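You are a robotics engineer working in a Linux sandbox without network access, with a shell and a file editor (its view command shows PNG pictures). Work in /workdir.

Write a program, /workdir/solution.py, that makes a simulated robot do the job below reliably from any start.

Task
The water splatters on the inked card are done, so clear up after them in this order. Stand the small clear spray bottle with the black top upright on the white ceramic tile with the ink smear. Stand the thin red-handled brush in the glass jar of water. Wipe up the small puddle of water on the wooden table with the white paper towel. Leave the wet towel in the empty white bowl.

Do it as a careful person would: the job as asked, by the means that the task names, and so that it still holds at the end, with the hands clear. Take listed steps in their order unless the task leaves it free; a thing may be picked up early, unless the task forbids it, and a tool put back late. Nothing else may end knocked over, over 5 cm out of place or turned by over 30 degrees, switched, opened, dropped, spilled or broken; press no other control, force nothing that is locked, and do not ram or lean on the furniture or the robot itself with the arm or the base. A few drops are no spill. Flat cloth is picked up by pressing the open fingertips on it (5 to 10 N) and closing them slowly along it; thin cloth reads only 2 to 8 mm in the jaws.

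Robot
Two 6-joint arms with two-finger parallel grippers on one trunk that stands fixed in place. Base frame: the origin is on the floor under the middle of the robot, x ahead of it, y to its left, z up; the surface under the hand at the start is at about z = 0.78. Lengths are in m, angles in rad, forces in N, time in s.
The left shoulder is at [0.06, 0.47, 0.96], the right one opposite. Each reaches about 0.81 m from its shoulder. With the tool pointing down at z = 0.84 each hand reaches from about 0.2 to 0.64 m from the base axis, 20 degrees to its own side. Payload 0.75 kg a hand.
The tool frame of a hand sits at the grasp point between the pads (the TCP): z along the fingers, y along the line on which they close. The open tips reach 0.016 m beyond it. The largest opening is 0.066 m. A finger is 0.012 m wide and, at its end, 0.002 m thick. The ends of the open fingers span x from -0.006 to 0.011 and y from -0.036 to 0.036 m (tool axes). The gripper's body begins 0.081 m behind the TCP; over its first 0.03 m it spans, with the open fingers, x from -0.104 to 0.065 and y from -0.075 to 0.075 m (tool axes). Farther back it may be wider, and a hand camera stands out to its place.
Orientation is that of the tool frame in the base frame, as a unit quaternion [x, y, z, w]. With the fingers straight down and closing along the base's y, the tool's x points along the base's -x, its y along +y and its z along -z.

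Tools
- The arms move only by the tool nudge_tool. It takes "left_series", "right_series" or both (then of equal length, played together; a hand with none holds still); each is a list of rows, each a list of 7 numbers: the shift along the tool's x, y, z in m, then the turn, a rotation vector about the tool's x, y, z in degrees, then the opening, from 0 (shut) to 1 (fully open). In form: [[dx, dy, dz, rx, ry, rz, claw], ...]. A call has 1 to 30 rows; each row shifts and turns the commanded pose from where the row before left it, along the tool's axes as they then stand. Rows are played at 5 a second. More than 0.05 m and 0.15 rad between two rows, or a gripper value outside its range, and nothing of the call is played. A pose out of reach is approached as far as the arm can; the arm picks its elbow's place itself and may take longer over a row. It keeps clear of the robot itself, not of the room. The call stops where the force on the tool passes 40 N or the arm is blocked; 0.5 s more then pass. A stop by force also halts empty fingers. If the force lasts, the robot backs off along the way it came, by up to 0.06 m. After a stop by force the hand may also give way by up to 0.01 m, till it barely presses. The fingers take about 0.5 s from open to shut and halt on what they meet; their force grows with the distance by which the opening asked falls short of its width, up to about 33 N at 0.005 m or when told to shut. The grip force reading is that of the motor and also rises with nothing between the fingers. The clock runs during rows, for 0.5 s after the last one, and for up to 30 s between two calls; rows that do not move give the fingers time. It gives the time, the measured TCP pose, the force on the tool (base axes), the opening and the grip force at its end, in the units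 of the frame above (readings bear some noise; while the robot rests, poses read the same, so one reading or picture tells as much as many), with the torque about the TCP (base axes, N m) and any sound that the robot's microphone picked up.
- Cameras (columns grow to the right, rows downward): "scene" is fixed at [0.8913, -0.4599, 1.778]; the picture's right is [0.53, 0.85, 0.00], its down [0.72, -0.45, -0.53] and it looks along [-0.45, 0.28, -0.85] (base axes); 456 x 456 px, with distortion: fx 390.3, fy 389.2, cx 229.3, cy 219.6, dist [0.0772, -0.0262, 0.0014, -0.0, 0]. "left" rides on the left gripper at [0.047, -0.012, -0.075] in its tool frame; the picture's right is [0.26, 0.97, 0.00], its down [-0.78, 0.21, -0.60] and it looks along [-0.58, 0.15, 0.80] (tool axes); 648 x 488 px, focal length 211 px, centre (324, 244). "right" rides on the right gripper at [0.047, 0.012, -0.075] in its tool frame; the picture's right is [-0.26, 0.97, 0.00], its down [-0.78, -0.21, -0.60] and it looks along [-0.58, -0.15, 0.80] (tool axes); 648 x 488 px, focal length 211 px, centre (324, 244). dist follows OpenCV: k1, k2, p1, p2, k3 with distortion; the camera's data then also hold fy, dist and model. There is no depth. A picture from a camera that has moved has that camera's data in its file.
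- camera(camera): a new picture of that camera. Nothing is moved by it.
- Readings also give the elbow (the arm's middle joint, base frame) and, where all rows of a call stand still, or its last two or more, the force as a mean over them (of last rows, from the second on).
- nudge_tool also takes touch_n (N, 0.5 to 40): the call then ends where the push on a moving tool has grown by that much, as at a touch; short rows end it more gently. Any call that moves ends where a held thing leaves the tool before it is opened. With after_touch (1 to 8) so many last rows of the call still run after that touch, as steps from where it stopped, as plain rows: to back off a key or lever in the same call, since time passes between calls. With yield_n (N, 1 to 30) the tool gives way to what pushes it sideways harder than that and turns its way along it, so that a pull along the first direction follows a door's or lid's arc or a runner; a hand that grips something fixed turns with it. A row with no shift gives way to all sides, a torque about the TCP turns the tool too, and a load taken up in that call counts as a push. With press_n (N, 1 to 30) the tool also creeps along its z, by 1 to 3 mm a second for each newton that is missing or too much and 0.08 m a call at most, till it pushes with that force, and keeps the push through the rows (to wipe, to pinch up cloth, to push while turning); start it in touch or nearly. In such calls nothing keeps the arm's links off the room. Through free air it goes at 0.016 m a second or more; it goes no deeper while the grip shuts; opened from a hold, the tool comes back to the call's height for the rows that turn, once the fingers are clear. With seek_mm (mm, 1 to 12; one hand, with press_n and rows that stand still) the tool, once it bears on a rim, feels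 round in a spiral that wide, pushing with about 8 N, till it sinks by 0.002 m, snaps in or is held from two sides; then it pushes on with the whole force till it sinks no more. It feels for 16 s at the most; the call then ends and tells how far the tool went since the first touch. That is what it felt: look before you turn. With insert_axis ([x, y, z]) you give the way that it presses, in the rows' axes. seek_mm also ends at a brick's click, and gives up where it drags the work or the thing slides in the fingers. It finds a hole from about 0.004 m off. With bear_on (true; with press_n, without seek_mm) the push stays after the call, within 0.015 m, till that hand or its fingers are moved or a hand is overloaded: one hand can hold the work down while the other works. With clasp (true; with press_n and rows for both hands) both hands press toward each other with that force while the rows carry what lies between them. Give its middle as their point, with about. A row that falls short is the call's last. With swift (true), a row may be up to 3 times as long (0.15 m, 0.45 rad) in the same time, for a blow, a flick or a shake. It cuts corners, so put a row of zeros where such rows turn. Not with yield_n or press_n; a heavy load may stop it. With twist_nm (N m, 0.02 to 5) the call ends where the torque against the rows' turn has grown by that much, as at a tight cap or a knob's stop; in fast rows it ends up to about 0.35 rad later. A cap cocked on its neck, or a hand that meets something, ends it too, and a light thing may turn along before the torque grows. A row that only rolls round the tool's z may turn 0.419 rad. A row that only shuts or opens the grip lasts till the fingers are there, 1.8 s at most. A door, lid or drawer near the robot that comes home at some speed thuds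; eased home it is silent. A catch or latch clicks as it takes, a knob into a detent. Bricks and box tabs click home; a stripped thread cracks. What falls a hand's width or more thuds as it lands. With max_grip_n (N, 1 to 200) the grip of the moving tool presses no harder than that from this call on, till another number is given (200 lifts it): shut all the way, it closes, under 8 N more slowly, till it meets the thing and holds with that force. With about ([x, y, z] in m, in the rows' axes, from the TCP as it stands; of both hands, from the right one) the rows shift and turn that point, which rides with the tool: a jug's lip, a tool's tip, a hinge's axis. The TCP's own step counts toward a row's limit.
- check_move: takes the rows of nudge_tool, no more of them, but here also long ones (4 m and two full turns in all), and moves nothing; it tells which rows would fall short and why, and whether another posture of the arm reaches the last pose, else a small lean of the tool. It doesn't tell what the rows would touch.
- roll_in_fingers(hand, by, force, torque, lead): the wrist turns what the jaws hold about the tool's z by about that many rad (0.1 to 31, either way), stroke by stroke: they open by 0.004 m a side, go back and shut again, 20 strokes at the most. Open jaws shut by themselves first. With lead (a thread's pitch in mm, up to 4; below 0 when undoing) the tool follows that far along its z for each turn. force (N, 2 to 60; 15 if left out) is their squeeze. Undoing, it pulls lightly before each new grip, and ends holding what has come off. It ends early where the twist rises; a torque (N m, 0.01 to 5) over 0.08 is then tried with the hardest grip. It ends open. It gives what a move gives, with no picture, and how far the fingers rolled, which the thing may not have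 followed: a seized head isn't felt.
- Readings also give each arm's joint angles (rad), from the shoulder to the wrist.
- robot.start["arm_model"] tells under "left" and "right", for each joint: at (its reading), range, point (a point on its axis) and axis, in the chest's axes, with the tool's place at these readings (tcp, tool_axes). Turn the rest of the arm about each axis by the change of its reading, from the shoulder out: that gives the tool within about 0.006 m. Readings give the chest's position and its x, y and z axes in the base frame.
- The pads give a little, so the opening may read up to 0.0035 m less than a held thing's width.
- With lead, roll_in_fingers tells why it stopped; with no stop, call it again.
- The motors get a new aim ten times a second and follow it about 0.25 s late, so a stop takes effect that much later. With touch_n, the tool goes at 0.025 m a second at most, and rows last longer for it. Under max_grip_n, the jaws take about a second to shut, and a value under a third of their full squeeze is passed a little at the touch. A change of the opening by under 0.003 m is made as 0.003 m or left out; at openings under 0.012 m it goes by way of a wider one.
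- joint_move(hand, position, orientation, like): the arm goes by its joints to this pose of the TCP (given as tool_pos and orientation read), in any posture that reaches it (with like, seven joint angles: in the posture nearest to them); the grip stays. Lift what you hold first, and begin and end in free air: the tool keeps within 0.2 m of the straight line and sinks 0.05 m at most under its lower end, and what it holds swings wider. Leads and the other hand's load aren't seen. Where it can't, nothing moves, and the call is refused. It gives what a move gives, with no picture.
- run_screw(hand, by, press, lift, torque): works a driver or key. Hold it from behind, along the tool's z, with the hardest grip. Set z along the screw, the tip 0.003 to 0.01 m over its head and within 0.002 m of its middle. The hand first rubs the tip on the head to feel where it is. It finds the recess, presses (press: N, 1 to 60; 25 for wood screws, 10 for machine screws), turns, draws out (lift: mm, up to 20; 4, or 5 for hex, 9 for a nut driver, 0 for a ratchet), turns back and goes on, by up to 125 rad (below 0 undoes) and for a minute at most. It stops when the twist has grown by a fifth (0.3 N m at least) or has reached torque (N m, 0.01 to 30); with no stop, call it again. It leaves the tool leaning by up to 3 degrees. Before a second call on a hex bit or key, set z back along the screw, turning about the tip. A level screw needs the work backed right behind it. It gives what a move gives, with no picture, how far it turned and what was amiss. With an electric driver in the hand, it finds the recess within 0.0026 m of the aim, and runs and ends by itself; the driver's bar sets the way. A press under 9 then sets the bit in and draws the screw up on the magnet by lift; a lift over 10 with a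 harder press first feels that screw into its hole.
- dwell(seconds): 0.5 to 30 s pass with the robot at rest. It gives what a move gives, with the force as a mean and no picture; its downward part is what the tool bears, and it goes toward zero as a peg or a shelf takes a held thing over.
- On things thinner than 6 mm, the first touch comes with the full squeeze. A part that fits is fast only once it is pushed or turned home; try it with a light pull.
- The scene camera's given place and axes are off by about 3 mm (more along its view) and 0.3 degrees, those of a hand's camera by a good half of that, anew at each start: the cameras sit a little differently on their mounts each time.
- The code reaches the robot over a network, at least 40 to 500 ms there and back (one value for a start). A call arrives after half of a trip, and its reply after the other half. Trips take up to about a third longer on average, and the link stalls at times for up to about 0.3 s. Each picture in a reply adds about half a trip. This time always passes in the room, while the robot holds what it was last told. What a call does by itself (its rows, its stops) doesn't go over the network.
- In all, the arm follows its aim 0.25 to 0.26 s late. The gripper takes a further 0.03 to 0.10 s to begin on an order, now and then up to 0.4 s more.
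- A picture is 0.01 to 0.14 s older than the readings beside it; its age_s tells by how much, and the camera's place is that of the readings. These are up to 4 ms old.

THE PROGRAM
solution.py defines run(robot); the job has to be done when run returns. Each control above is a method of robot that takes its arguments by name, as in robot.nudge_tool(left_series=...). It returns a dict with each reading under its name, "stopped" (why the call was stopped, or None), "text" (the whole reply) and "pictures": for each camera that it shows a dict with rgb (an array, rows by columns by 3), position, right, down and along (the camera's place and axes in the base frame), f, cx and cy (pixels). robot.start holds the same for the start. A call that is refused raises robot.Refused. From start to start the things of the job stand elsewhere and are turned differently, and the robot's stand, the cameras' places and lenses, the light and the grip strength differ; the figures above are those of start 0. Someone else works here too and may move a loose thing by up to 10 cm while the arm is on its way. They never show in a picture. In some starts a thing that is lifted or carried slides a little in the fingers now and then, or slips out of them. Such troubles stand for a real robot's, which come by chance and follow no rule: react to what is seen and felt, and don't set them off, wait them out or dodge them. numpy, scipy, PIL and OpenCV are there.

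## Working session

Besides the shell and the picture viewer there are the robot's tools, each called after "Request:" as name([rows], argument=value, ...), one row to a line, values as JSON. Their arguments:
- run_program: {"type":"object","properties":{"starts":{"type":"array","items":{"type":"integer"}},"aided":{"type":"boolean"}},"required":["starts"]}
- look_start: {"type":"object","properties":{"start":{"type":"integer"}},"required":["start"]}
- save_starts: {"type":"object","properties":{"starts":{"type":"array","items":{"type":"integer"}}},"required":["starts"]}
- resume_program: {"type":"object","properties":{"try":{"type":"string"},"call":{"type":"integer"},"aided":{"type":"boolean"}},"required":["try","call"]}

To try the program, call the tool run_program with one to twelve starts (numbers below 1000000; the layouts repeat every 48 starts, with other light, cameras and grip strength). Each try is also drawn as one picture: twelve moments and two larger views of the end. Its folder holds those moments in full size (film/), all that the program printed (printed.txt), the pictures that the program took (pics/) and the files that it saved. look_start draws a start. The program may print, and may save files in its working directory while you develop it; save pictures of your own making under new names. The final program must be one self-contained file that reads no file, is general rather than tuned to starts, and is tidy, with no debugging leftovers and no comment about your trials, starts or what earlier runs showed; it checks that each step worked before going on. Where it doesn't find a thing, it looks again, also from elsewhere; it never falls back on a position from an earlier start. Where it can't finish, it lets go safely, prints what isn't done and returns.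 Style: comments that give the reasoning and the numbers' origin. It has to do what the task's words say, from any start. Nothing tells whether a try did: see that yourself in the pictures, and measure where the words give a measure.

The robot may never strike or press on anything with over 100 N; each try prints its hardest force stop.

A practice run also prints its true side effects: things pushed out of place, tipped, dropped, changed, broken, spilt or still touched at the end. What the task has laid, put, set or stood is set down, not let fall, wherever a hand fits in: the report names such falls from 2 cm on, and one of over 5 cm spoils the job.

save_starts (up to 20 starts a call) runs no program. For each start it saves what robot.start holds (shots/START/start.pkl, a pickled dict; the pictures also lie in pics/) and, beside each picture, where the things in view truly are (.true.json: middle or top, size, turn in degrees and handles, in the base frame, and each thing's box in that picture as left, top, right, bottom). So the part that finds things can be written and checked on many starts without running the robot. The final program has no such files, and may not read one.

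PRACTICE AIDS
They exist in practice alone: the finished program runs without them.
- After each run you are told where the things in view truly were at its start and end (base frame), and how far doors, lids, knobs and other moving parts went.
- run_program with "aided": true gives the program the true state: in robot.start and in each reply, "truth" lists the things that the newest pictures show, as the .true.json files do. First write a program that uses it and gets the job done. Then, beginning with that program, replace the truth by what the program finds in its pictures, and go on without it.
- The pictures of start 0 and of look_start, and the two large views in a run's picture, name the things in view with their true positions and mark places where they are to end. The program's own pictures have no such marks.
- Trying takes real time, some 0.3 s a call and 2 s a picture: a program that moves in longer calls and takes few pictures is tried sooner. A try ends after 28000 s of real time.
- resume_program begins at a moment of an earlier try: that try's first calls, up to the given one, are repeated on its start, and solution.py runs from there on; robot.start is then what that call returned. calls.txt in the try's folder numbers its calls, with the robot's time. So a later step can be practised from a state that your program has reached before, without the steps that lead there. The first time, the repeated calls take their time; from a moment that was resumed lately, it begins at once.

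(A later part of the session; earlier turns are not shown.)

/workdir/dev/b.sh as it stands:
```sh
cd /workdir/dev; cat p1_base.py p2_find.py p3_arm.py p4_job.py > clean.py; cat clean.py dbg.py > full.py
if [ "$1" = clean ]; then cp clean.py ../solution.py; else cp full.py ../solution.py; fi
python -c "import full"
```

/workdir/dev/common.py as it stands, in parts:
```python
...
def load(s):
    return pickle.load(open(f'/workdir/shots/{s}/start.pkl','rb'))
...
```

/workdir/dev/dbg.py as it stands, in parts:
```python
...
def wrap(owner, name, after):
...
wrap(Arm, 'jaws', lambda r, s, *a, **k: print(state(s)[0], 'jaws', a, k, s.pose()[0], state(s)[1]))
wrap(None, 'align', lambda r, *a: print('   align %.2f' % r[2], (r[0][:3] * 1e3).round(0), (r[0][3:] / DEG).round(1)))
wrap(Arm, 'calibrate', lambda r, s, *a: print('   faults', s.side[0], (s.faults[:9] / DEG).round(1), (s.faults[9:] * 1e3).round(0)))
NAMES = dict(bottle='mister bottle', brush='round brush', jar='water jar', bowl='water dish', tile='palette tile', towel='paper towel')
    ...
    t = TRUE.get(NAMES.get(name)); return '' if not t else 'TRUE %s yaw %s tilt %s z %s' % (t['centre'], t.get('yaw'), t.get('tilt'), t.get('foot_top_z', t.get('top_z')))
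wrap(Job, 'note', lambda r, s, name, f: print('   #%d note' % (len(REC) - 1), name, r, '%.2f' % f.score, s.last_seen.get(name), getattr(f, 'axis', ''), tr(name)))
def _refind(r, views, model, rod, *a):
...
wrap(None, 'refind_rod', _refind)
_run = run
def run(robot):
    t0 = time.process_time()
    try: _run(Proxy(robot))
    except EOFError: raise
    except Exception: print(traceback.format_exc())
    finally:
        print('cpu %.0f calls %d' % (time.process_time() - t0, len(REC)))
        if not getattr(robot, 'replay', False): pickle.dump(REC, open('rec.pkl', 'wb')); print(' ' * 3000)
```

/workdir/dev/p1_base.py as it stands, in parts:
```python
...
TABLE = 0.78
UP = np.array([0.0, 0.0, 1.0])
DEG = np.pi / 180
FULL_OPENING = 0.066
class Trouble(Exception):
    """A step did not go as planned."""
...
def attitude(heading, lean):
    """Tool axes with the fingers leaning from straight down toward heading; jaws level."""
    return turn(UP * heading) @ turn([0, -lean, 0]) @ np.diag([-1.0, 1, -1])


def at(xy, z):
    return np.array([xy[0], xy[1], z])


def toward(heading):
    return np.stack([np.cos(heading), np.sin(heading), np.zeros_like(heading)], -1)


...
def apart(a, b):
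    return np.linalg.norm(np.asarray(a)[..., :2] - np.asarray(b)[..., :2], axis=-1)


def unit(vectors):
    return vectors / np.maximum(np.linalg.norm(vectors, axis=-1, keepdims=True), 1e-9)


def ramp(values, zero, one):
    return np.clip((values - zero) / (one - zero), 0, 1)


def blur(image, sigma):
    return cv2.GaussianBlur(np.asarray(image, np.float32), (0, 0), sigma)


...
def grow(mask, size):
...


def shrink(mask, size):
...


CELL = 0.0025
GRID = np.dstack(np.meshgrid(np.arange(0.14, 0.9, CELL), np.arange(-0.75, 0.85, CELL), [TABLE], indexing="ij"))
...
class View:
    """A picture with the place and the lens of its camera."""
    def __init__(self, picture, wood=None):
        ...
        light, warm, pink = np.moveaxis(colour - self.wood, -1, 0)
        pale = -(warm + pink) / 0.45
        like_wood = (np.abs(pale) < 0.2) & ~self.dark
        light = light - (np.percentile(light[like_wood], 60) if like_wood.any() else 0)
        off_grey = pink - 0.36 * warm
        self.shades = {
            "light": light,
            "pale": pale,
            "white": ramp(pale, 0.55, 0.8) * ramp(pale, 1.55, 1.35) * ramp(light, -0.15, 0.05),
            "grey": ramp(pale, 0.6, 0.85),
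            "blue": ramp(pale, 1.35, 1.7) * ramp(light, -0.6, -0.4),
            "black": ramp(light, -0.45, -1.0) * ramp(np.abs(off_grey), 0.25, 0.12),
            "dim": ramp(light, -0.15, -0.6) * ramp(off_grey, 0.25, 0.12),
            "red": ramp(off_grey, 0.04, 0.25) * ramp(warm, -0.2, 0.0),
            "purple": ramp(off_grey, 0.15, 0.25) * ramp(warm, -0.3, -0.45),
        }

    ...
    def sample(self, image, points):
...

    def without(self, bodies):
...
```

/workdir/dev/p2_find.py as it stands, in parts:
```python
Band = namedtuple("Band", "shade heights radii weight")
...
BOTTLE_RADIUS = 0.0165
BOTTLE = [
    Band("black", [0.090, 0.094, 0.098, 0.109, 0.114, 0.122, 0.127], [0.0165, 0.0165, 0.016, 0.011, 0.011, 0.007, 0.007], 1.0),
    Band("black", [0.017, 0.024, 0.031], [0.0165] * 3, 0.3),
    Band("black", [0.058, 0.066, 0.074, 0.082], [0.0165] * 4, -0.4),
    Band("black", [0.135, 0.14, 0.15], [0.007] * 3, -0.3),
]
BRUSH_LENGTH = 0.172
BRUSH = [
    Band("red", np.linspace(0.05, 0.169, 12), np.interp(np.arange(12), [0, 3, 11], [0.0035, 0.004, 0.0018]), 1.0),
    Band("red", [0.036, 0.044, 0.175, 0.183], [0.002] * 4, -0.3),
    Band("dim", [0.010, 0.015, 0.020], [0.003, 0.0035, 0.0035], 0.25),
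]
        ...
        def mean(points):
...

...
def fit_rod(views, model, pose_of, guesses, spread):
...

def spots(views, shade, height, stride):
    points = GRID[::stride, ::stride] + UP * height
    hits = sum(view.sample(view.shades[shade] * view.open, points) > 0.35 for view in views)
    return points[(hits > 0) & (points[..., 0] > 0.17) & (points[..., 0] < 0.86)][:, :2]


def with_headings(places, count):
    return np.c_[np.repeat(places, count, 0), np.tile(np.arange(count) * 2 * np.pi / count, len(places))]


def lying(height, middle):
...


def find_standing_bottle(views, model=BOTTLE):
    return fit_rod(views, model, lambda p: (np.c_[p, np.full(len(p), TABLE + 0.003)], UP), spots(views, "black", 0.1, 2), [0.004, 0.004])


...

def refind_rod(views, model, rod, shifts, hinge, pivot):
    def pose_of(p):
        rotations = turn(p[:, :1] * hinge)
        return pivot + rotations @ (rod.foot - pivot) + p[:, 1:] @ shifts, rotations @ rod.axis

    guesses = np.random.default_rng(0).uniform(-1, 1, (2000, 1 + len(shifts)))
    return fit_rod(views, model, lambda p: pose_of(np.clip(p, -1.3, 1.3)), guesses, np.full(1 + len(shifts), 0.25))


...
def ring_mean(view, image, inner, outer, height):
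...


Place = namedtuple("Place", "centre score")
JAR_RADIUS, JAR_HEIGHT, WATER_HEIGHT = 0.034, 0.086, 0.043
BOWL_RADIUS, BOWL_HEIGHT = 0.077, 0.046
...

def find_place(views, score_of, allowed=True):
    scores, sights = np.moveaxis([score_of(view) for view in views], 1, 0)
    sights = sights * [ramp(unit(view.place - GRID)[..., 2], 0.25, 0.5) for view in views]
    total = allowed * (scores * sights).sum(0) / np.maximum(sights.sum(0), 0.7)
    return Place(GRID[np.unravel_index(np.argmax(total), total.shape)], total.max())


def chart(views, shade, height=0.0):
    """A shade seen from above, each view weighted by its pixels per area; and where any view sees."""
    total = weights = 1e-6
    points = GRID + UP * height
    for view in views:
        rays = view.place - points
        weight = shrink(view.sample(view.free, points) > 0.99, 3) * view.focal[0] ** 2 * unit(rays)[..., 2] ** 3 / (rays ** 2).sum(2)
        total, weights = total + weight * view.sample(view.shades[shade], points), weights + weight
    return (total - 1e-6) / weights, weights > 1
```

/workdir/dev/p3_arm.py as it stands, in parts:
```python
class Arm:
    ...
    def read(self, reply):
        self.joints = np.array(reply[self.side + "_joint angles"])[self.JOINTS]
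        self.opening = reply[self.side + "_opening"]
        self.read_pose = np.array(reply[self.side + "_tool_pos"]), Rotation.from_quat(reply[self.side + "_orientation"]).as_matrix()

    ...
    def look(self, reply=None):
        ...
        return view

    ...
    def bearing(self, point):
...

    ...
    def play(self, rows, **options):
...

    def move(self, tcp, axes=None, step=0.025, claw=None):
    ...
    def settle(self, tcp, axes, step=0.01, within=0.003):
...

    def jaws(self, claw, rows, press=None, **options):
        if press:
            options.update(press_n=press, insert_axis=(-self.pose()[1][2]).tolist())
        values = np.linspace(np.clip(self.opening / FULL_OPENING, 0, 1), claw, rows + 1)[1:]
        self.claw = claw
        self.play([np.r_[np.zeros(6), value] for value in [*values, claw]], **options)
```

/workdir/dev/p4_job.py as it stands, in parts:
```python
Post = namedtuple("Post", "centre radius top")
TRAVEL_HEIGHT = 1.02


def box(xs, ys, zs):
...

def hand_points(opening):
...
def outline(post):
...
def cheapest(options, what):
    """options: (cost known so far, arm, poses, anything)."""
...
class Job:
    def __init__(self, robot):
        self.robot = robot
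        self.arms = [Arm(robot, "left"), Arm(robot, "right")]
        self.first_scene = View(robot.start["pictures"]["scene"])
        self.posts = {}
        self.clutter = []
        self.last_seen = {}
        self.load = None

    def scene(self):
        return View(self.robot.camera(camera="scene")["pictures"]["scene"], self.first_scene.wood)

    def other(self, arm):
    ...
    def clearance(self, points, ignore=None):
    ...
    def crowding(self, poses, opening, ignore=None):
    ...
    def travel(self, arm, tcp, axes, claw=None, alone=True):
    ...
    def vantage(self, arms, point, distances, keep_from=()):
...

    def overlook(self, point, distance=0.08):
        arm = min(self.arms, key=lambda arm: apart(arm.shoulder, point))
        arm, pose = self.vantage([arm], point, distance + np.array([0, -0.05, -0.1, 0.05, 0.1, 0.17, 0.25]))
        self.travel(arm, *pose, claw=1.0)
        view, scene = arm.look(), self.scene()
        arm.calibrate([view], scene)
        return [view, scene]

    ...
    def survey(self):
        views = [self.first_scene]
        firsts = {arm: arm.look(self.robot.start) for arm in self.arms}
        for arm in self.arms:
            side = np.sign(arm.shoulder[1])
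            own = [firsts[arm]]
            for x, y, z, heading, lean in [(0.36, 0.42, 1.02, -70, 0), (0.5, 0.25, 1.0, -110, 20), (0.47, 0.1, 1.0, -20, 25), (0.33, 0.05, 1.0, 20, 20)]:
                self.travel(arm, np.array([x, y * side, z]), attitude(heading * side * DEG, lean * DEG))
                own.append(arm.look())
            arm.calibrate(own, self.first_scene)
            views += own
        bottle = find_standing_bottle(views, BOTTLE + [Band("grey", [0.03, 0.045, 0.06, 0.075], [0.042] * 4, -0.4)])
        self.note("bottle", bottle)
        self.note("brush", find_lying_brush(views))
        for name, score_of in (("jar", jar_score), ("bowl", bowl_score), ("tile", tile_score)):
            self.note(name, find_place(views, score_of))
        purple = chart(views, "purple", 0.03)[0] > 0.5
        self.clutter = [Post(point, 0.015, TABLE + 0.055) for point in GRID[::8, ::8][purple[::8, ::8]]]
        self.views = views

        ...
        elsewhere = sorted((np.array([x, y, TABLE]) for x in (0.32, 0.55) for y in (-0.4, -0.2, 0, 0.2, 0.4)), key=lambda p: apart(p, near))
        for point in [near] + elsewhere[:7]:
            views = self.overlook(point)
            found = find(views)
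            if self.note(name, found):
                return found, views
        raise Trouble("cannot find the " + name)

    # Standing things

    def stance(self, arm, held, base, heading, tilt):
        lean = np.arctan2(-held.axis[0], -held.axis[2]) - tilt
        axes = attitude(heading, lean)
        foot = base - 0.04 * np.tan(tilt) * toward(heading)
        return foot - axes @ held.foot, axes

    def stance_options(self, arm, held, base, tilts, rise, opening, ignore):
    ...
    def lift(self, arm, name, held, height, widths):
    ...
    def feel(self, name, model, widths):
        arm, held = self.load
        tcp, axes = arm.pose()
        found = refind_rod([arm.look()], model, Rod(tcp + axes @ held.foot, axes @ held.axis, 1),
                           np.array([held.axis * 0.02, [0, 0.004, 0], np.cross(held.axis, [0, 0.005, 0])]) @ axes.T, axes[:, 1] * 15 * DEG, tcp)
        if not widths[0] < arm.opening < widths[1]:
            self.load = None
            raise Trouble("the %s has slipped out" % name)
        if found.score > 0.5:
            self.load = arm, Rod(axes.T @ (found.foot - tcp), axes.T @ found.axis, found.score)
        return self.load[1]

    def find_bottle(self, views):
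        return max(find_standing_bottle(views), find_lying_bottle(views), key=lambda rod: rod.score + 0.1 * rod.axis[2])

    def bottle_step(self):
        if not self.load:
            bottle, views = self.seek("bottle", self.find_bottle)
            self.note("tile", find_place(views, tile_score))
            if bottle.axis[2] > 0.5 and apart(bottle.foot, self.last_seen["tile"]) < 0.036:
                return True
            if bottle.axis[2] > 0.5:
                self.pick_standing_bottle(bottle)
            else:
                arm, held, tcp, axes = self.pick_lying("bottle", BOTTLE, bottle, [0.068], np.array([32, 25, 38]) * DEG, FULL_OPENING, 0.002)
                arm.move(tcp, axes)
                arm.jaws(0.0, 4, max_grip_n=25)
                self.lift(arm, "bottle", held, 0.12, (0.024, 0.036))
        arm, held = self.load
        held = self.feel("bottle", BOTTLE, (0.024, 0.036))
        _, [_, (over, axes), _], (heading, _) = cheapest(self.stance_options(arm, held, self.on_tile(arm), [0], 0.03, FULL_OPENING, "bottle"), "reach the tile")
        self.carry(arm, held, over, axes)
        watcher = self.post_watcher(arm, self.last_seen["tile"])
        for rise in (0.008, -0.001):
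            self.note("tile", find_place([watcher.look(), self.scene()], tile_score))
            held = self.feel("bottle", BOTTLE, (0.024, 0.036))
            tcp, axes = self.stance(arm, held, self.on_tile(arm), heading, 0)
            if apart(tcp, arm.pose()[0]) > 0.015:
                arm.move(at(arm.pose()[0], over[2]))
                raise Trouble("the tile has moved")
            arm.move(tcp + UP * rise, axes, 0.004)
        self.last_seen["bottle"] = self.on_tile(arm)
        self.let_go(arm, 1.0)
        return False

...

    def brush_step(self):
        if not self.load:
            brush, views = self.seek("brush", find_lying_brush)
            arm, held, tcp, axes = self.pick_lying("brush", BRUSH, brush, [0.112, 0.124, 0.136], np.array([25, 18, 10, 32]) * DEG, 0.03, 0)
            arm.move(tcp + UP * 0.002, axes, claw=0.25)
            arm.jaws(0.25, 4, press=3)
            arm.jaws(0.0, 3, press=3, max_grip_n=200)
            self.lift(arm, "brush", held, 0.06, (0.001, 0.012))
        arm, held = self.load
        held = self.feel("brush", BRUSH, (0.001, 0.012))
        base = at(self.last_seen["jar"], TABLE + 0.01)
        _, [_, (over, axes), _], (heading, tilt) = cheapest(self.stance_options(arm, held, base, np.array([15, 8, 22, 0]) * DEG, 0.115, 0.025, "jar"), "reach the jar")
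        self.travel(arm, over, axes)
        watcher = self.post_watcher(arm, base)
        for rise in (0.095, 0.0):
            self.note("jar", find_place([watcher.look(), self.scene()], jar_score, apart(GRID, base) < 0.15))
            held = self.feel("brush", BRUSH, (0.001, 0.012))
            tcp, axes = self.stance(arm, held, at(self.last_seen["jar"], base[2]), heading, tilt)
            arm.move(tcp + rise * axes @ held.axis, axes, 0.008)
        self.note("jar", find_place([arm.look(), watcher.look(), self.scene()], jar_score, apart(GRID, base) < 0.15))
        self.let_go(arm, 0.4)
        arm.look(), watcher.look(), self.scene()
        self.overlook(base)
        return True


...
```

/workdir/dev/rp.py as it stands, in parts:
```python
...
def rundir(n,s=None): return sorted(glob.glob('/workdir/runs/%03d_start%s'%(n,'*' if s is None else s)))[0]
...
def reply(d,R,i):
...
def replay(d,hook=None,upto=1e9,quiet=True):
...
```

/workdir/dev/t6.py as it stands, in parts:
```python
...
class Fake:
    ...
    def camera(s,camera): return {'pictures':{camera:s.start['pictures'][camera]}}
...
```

View /workdir/dev/a.png

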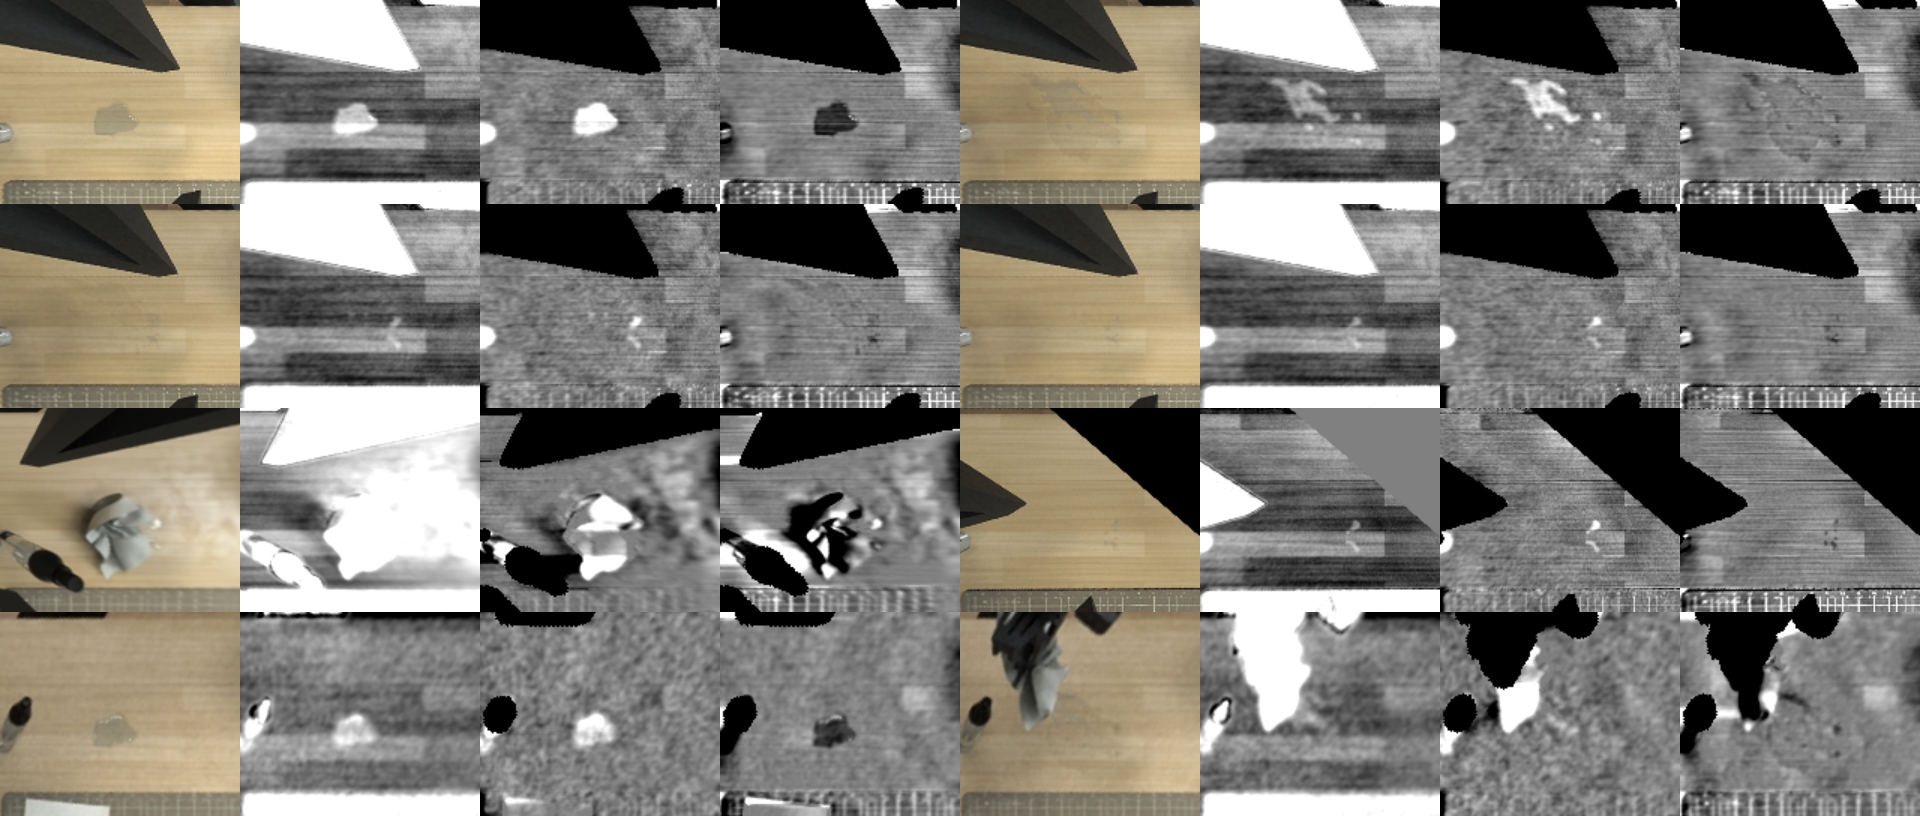

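```bash
cd /workdir/dev; python - <<'E'
s=open('p2_find.py').read()
a=s.index("def spots"); b=s.index("def with_headings")
s=s[:a]+'''def spots(views, shade, height, stride, allowed):
    points = GRID[::stride, ::stride] + UP * height
    hits = sum(view.sample(view.shades[shade] * view.open, points) > 0.35 for view in views)
    return points[(hits > 0) & allowed[::stride, ::stride]][:, :2]


'''+s[b:]
a=s.index("def find_standing_bottle"); b=s.index("def refind_rod")
s=s[:a]+'''def find_standing_bottle(views, allowed, model=BOTTLE):
    return fit_rod(views, model, lambda p: (np.c_[p, np.full(len(p), TABLE + 0.003)], UP),
                   spots(views, "black", 0.1, 2, allowed), [0.004, 0.004])


def find_bottle(views, allowed):
    guesses = with_headings(spots(views, "black", BOTTLE_RADIUS, 3, allowed), 16)
    fallen = fit_rod(views, BOTTLE + [NOT_A_PLUG], lying(BOTTLE_RADIUS, 0.1), guesses, [0.005, 0.005, 0.2])
    return max(find_standing_bottle(views, allowed), fallen, key=lambda rod: rod.score + 0.1 * rod.axis[2])


def find_lying_brush(views, allowed):
    return fit_rod(views, BRUSH, lying(0.004, 0.11), with_headings(spots(views, "red", 0.004, 1, allowed), 60), [0.005, 0.005, 0.05])


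def find_brush_in_jar(views, jar):
    def pose_of(p):
        foot, rim = (np.c_[jar[:2] + np.clip(part, -0.036, 0.036), np.full(len(p), TABLE + z)]
                     for part, z in ((p[:, :2], JAR_FLOOR), (p[:, 2:], JAR_HEIGHT)))
        return foot, unit(rim - foot)

    return fit_rod(views, BRUSH, pose_of, np.random.default_rng(0).uniform(-0.034, 0.034, (12000, 4)), [0.004] * 4)


'''+s[b:]
s=s.replace("BRUSH_LENGTH = 0.172\n",'''NOT_A_PLUG = Band("grey", [0.03, 0.045, 0.06, 0.075], [0.042] * 4, -0.4)
''')
s=s.replace("JAR_RADIUS, JAR_HEIGHT, WATER_HEIGHT = 0.034, 0.086, 0.043","JAR_RADIUS, JAR_HEIGHT, JAR_FLOOR, WATER_HEIGHT = 0.034, 0.086, 0.007, 0.043")
s=s.replace('''def find_place(views, score_of, allowed=True):''','''def puddle_score(view):
    wet = np.clip(view.shades["wet"], -0.3, 0.45)
    inside, sight = ring_mean(view, wet, 0, 0.022, 0)
    outside = ring_mean(view, wet, 0.04, 0.06, 0)[0]
    strange = ring_mean(view, ramp(np.abs(view.shades["wet"]), 0.25, 0.5), 0.04, 0.06, 0)[0]
    solid = ring_mean(view, ramp(view.shades["light"], -0.2, -0.35), 0, 0.022, 0)[0]
    return (inside - outside) / 0.35 * ramp(strange + solid, 0.5, 0.1), sight


def find_place(views, score_of, allowed):''')
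a=s.index("def chart")
s=s[:a]+'''def chart(views, shade, height=0.0):
    """A shade seen from above: the least that any view shows there (NaN where none sees)."""
    points = GRID + UP * height
    return np.fmin.reduce([np.where((view.sample(view.free, points) > 0.99) & (unit(view.place - points)[..., 2] > 0.4),
                                    view.sample(view.shades[shade], points), np.nan) for view in views])


def blobs(mask):
    labels, count = ndimage.label(grow(shrink(mask, 5), 5))
    return [ndimage.binary_fill_holes(labels == label) for label in range(1, count + 1)]


Sheet = namedtuple("Sheet", "centre score mask")


def find_towel(views, shade, allowed):
    found = [blob for blob in blobs((chart(views, shade, 0.005) > 0.5) & allowed) if blob.sum() * CELL ** 2 < 0.036]
    if not found:
        return Sheet(None, 0.0, None)
    mask = max(found, key=np.sum)
    return Sheet(GRID[mask].mean(0), mask.sum() * CELL ** 2, mask)


def find_water(view, allowed):
    """Wet cells of the table, and the cells that this view can judge."""
    pale, wet = (view.sample(view.shades[shade], GRID) for shade in ("pale", "wet"))
    bare = shrink(view.sample(view.free, GRID) > 0.99, 5) & ~grow(shrink(blur(pale, 1) > 0.45, 5), 13) & (GRID[..., 0] > 0.225)
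    excess = np.zeros(wet.shape)
    for row in np.flatnonzero((bare & allowed).any(1)):
        excess[row, bare[row]] = wet[row, bare[row]] - ndimage.percentile_filter(wet[row, bare[row]], 40, 71)
    return (blur(excess, 1) > 0.09) & allowed, bare & allowed
'''
open('p2_find.py','w').write(s)
s=open('p1_base.py').read()
s=s.replace('''            "white":''','''            "wet": pale - 1.3 * light,
            "white":''')
s=s.replace('''"grey": ramp(pale, 0.6, 0.85),''','''"grey": ramp(pale, 0.55, 0.8) * ramp(light, -0.9, -0.7),''')
open('p1_base.py','w').write(s)
s=open('p3_arm.py').read()
s=s.replace('''        self.read_pose =''','''        self.elbow = np.array(reply[self.side + "_elbow"])
        self.read_pose =''')
open('p3_arm.py','w').write(s)

s=open('p4_job.py').read()
s=s.replace('''        return View(self.robot.camera(camera="scene")["pictures"]["scene"], self.first_scene.wood)
''','''        view = View(self.robot.camera(camera="scene")["pictures"]["scene"], self.first_scene.wood)
        link = np.array(box(*[(-0.03, 0.03)] * 3))
        for arm in self.arms:
            tcp, axes = arm.pose()
            view = view.without([np.vstack([tcp + hand_points(arm.opening) @ axes.T, tcp + 0.02 * axes[:, 2]])]
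                                + [np.vstack([arm.elbow + link, end + link]) for end in (arm.shoulder, tcp - 0.2 * axes[:, 2])])
        return view
''')
s=s.replace('''    def overlook(self, point, distance=0.08):
        arm = min(self.arms, key=lambda arm: apart(arm.shoulder, point))
        arm, pose = self.vantage([arm], point, distance + np.array([0, -0.05, -0.1, 0.05, 0.1, 0.17, 0.25]))''','''    def overlook(self, point, arm=None):
        arm = arm or min(self.arms, key=lambda arm: apart(arm.shoulder, point))
        arm, pose = self.vantage([arm], point, [0.06, 0.02, -0.03, 0.11, 0.17, 0.24, 0.32])''')
a=s.index("        bottle = find_standing_bottle(views, BOTTLE +"); b=s.index("    # Standing things")
s=s[:a]+'''        self.note("bottle", find_standing_bottle(views, WORK_AREA, BOTTLE + [NOT_A_PLUG]))
        self.note("brush", find_lying_brush(views, WORK_AREA))
        for name, score_of in (("jar", jar_score), ("bowl", bowl_score), ("tile", tile_score)):
            self.note(name, find_place(views, score_of, WORK_AREA))
        purple = chart(views, "purple", 0.03) > 0.3
        self.clutter = [Post(point, 0.02, TABLE + 0.055) for point in GRID[::8, ::8][purple[::8, ::8]]]
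        views = self.past_tall_things(views)
        self.note("puddle", find_place(views, puddle_score, WORK_AREA))
        self.note("towel", self.find_towel(views, WORK_AREA))
        self.not_wood = grow(shrink(blur(chart(views, "pale") > 0.4, 1) > 0.5, 7), 11)

    def past_tall_things(self, views):
        bodies = [outline(post._replace(radius=post.radius + 0.006, top=post.top + 0.004)) for post in self.posts.values()]
        return [view.without(bodies) for view in views]

    def note(self, name, found):
        if found.score < {"bottle": 0.5, "brush": 0.5, "jar": 0.5, "bowl": 0.55, "tile": 0.5, "puddle": 0.35, "towel": 0.002}[name]:
            return False
        if name in ("bottle", "brush"):
            centre = at(found.foot + found.axis * {"bottle": 0.065, "brush": 0.086}[name], TABLE)
        else:
            centre = found.centre
        self.last_seen[name] = centre
        if name == "bottle":
            self.posts[name] = Post(centre, BOTTLE_RADIUS, TABLE + 0.14) if found.axis[2] > 0.5 else Post(centre, 0.065, TABLE + 0.04)
        elif name == "brush" and found.axis[2] > 0.5:
            self.posts[name] = Post(found.foot + 0.135 * found.axis, 0.03, TABLE + 0.165)
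        elif name == "jar":
            self.posts[name] = Post(centre, JAR_RADIUS, TABLE + JAR_HEIGHT)
        elif name == "bowl":
            self.posts[name] = Post(centre, BOWL_RADIUS, TABLE + BOWL_HEIGHT)
        return True

    def seek(self, name, find):
        near = self.last_seen.get(name, np.array([0.42, 0, TABLE]))
        elsewhere = sorted((np.array([x, y, TABLE]) for x in (0.32, 0.55) for y in (-0.36, -0.18, 0, 0.18, 0.36)), key=lambda p: apart(p, near))
        for point in [near] + elsewhere[:7]:
            views = self.overlook(point)
            found = find(views, WORK_AREA & (apart(GRID, point) < 0.2))
            if self.note(name, found):
                return found, views
        raise Trouble("cannot find the " + name)

'''+s[b:]
s=s.replace("TRAVEL_HEIGHT = 1.02\n","TRAVEL_HEIGHT = 1.02\nWORK_AREA = (GRID[..., 0] > 0.18) & (GRID[..., 0] < 0.85) & (GRID[..., 0] + np.abs(GRID[..., 1]) < 1.15)\n")
a=s.index("    def find_bottle"); b=s.index("    def bottle_step")
s=s[:a]+s[b:]
s=s.replace("self.find_bottle","find_bottle").replace("find_place(views, tile_score))","find_place(views, tile_score, WORK_AREA))").replace("self.scene()], tile_score))","self.scene()], tile_score, WORK_AREA))")
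s=s.replace("        if found.score > 0.5:\n            self.load","        if found.score > 5:\n            self.load")
s=s.replace('''            brush, views = self.seek("brush", find_lying_brush)
''','''            brush, views = self.seek("brush", self.find_brush)
            if brush.axis[2] > 0.5:
                return True
''')
s=s.replace('''    def brush_step''','''    def find_brush(self, views, allowed):
        self.note("jar", find_place(views, jar_score, apart(GRID, self.last_seen["jar"]) < 0.12))
        return max(find_lying_brush(views, allowed), find_brush_in_jar(views, self.last_seen["jar"]), key=lambda rod: rod.score)

    def brush_step''')
a=s.index("        arm.look(), watcher.look(), self.scene()\n")
s=s[:a]+'''        self.last_seen["brush"] = self.last_seen["jar"]
        return False

    # The towel

    def find_towel(self, views, allowed):
        allowed = allowed & (apart(GRID, self.last_seen["tile"]) > 0.07)
        return find_towel(self.past_tall_things(views), "grey" if self.wipes else "white", allowed & ~self.not_wood if self.wipes else allowed)

    def pinch_towel(self, destination):
        towel, _ = self.seek("towel", self.find_towel)
        depth = ndimage.distance_transform_edt(towel.mask) * CELL
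        inner = GRID[depth > min(0.02, 0.6 * depth.max())]
        spread, directions = np.linalg.eigh(np.cov(GRID[towel.mask][:, :2].T))
        options = []
        for arm, toward_arm in itertools.product(self.arms, (0, 0.03, 0.06, 0.09)):
            point = inner[np.argmin(apart(inner, towel.centre - toward_arm * toward(arm.bearing(towel.centre))))]
            relay = 25 * (apart(destination, arm.shoulder) > 0.62)
            for swing, lean in itertools.product(np.arange(-90, 91, 15) * DEG, np.array([0, 12, 22, 32, 42]) * DEG):
                axes = attitude(arm.bearing(point) + swing, lean)
                tcp = point - axes @ [0.006, 0, 0.016] + UP * 0.005 * np.sin(lean)
                askew = 1 - (axes[:2, 1] @ directions[:, 1]) ** 2
                cost = (relay + (apart(point, towel.centre) / 0.03) ** 2 + (lean / (22 * DEG)) ** 2 + 0.3 * swing ** 2
                        + 3 * askew * (1 - spread[0] / spread[1]) + self.crowding([(tcp, axes), (tcp + 0.06 * UP, axes)], FULL_OPENING))
                options.append((cost, arm, [(tcp, axes)], point))
        arm, [(tcp, axes)], point = cheapest(options, "pinch the towel")
        self.travel(arm, tcp + 0.07 * UP, axes, claw=1.0)
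        arm.settle(tcp + 0.012 * UP, axes, 0.008)
        paper = chart([arm.look()], "grey", 0.004)[shrink(towel.mask, 7) & (apart(GRID, point) < 0.08)]
        print("   paper", np.nanmean(paper), np.isfinite(paper).mean())
        arm.jaws(1.0, 8, press=6)
        arm.jaws(0.0, 10, press=6, max_grip_n=200)
        self.lift(arm, "towel", None, 0.06, (0.0005, 0.04))
        arm.move(tcp + 0.17 * UP, axes, 0.015)
        arm.look(), self.scene()
        return arm

    def lay_towel(self, arm, point, axes):
        arm.move(at(point, TABLE + 0.13), axes)
        arm.move(at(point, TABLE + 0.027), axes, 0.01)
        self.load = None
        self.last_seen["towel"] = point
        arm.jaws(0.5, 3)
        arm.move(at(point, TABLE + 0.12), axes, 0.012)

    def remaining_water(self):
        centre = self.last_seen["puddle"]
        allowed = (apart(GRID, centre) < 0.14) & ~self.not_wood
        water = np.zeros_like(allowed)
        for arm in self.arms:
            view = self.past_tall_things(self.overlook(centre, arm))[0]
            wet, judged = find_water(view, allowed)
            water, allowed = water | wet, allowed & ~judged
            print("   water", water.sum() * CELL ** 2 * 1e4, allowed[apart(GRID, centre) < 0.05].mean())
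            if allowed[apart(GRID, centre) < 0.05].mean() < 0.15:
                break
        return water

    def wipe_step(self):
        water = self.remaining_water()
        if self.wipes and water.sum() * CELL ** 2 < 1e-4:
            return True
        water = GRID[water]
        centre = (water.min(0) + water.max(0)) / 2
        arm = self.pinch_towel(centre)
        options = []
        for heading, lean, swing in itertools.product(np.arange(12) * 30 * DEG, np.array([0, 12, 24, 34]) * DEG, np.array([0, 45, -45]) * DEG):
            along, across = toward(heading), toward(heading + np.pi / 2)
            a, b = (water - centre) @ along, (water - centre) @ across
            lanes = np.linspace(b.min(), b.max(), int(np.ptp(b) / 0.022) + 2)
            way = [centre + min(a.min() - 0.065, -0.1) * along + lanes[0] * across]
            for index, lane in enumerate(lanes):
                way += [centre + end * along + lane * across for end in (a.min() - 0.02, a.max() + 0.02)[::1 - 2 * (index % 2)]]
            axes = attitude(arm.bearing(centre) + swing, lean)
            poses = [(point - axes @ [0.006, 0, 0.016] + UP * 0.006, axes) for point in way]
            patch = apart(GRID, way[0]) < 0.07
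            cost = (lean / (20 * DEG)) ** 2 + swing ** 2 + self.crowding(poses, 0.005) + 30 * (self.not_wood | (GRID[..., 0] < 0.23))[patch].mean()
            cost += (max(0.09 - self.clearance(way[0][None]), 0) / 0.015) ** 2
            options.append((cost, arm, [poses[0], poses[2], poses[-1]], (way, poses)))
        _, _, (way, poses) = cheapest(options, "wipe")
        tcp, axes = poses[0]
        arm.move(tcp + UP * 0.16, axes)
        arm.move(tcp, axes, 0.012)
        arm.jaws(0.0, 3, press=3)
        rows = []
        path = way + way[-2::-1]
        for begin, end in zip(path, path[1:]):
            count = int(apart(begin, end) / 0.008) + 1
            rows += [np.r_[axes.T @ (end - begin) / count, 0, 0, 0, 0]] * count
        self.wipes += 1
        arm.play(rows, press_n=3, insert_axis=(-axes[2]).tolist())
        self.scene()
        self.lay_towel(arm, way[0], axes)
        return False

    def bowl_step(self):
        bowl = self.last_seen["bowl"]
        arm = self.pinch_towel(bowl)
        axes = attitude(arm.bearing(bowl), 0)
        arm.move(at(bowl, TABLE + 0.19), axes)
        self.note("bowl", find_place([arm.look(), self.scene()], bowl_score, WORK_AREA))
        bowl = self.last_seen["bowl"]
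        arm.move(at(bowl, TABLE + 0.18), axes)
        arm.move(at(bowl, TABLE + 0.036), axes, 0.012)
        self.note("bowl", find_place([arm.look(), self.scene()], bowl_score, WORK_AREA))
        self.load = None
        arm.jaws(0.5, 3)
        arm.move(at(bowl, TABLE + 0.15), axes, 0.012)
        self.overlook(bowl)
        return True


def run(robot):
    job = Job(robot)
    job.survey()
    for step in (job.bottle_step, job.brush_step, job.wipe_step, job.bowl_step):
        for _ in range(5):
            try:
                if step():
                    break
            except Trouble as trouble:
                print("TROUBLE", trouble)
'''
s=s.replace("        self.load = None\n\n    def scene","        self.load = None\n        self.wipes = 0\n\n    def scene")
open('p4_job.py','w').write(s)
s=open('p3_arm.py').read()
s=s.replace("values = np.linspace(np.clip(self.opening / FULL_OPENING, 0, 1), claw, rows + 1)[1:]","values = np.linspace(claw if claw == self.claw else np.clip(self.opening / FULL_OPENING, 0, 1), claw, rows + 1)[1:]")
open('p3_arm.py','w').write(s)
s=open('dbg.py').read()
s=s.replace("wrap(None, 'align',","if 0: wrap(None, 'align',")
s=s.replace("_run = run","""def _feel(r, s, name, *a):
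    t = TRUE.get(NAMES[name]); arm = s.load[0]; p, A = arm.pose()
    if t: print('   INHAND', name, ((A.T @ (t['centre'] - p + arm.faults[9:12])) * 1e3).round(0), 'belief', ((r.foot + r.axis * (0.0515 if name == 'bottle' else 0.086)) * 1e3).round(0))
wrap(Job, 'feel', _feel)
_run = run""")
s=s.replace("'%.2f' % f.score","'%.3f' % f.score")
open('dbg.py','w').write(s)
E
sh b.sh; python -c "
from rp import *
replay(rundir(11),quiet=False,upto=22)" | grep -v move
```

```text
Traceback (most recent call last):
  File "<string>", line 3, in <module>
    replay(rundir(11),quiet=False,upto=22)
    ~~~~~~^^^^^^^^^^^^^^^^^^^^^^^^^^^^^^^^
  File "/workdir/dev/rp.py", line 23, in replay
    with contextlib.redirect_stdout(io.StringIO()) if quiet else contextlib.nullcontext(): full.run(Replay(d,upto))
                                                                                                    ~~~~~~^^^^^^^^
  File "/workdir/dev/rp.py", line 13, in __init__
    def __init__(s,d,upto=1e9): s.d=d; s.R=rec(d); s.i=0; s.start=reply(d,s.R,0); s.upto=upto
                                           ~~~^^^
  File "/workdir/dev/rp.py", line 6, in rec
    def rec(d): return pickle.load(open(d+'/rec.pkl','rb'))
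                                   ~~~~^^^^^^^^^^^^^^^^^^^
FileNotFoundError: [Errno 2] No such file or directory: '/workdir/runs/011_start2/rec.pkl'
```

```bash
cd /workdir/dev; sed -i "s/if not getattr(robot, 'replay', False):/if type(robot).__name__ != 'Replay':/" dbg.py; sh b.sh; tail -3 ../runs/011_start2/calls.txt
```

```text
90 192.6 s nudge_tool
91 192.9 s camera
92 193.3 s camera
```

Request:
run_program(starts=[0], aided=true)

```text
start 0: the program ran to its end; ended at 469 s after 221 calls; force stops 4, the hardest at 40 N; side effects: none; picture: runs/012_start0/film.png
truly, at the start (base frame, m): mister bottle middle [0.42, -0.2, 0.831], turned -90.0 degrees; palette tile middle [0.718, -0.301, 0.783], turned 151.0 degrees; round brush middle [0.313, -0.357, 0.784], turned 97.0 degrees; water jar middle [0.426, -0.385, 0.823], turned -146.0 degrees; paper towel middle [0.62, -0.104, 0.784], its own corners [[0.525, -0.026, 0.785], [0.512, -0.163, 0.784], [0.716, -0.183, 0.785], [0.729, -0.046, 0.787]], 100% lying open; water dish middle [0.317, 0.305, 0.803], turned -84.0 degrees; spray button middle [0.42, -0.2, 0.904], slid to -0.0 (shut 0.0, open 0.006); spray top middle [0.42, -0.2, 0.843], turned -90.0 degrees; heat tool switch middle [0.65, -0.43, 0.834], slid to 0.0 (shut 0.0, open 0.012); card offcut middle [0.566, 0.237, 0.783], its own corners [[0.578, 0.281, 0.783], [0.522, 0.225, 0.783], [0.554, 0.193, 0.783], [0.61, 0.25, 0.783]], 100% lying open
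truly, at the end (base frame, m): mister bottle middle [0.698, -0.285, 0.838], turned -65.0 degrees; palette tile middle [0.718, -0.301, 0.783], turned 151.0 degrees; round brush middle [0.311, -0.357, 0.784], turned 97.0 degrees; water jar middle [0.426, -0.385, 0.823], turned -146.0 degrees; paper towel middle [0.329, 0.281, 0.8], its own corners [[0.299, 0.285, 0.816], [0.329, 0.249, 0.831], [0.341, 0.248, 0.79], [0.322, 0.287, 0.792]], 10% lying open; water dish middle [0.317, 0.305, 0.803], turned -84.0 degrees; ink pad lid middle [0.627, 0.33, 0.8], turned 77.0 degrees; ink pad middle [0.627, 0.33, 0.792], turned 77.0 degrees; card offcut middle [0.617, 0.246, 0.783], its own corners [[0.622, 0.291, 0.783], [0.575, 0.226, 0.783], [0.612, 0.2, 0.783], [0.659, 0.265, 0.783]], 100% lying open; blank card middle [0.59, 0.53, 0.78], its own corners [[0.517, 0.579, 0.78], [0.524, 0.471, 0.78], [0.664, 0.481, 0.78], [0.656, 0.589, 0.78]], 100% lying open
truly, parts that move: spray button slides from 0 (shut) to 6 (open) mm: -0 at the start, -0 to -0 on the way, -0 at the end; heat tool switch slides from 0 (shut) to 12 (open) mm: 0 at the start, 0 to 0 on the way, 0 at the end; embossing press lever turns from -18 (shut) to 0 (open) degrees: -18 at the start, -18 to -18 on the way, -18 at the end
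```

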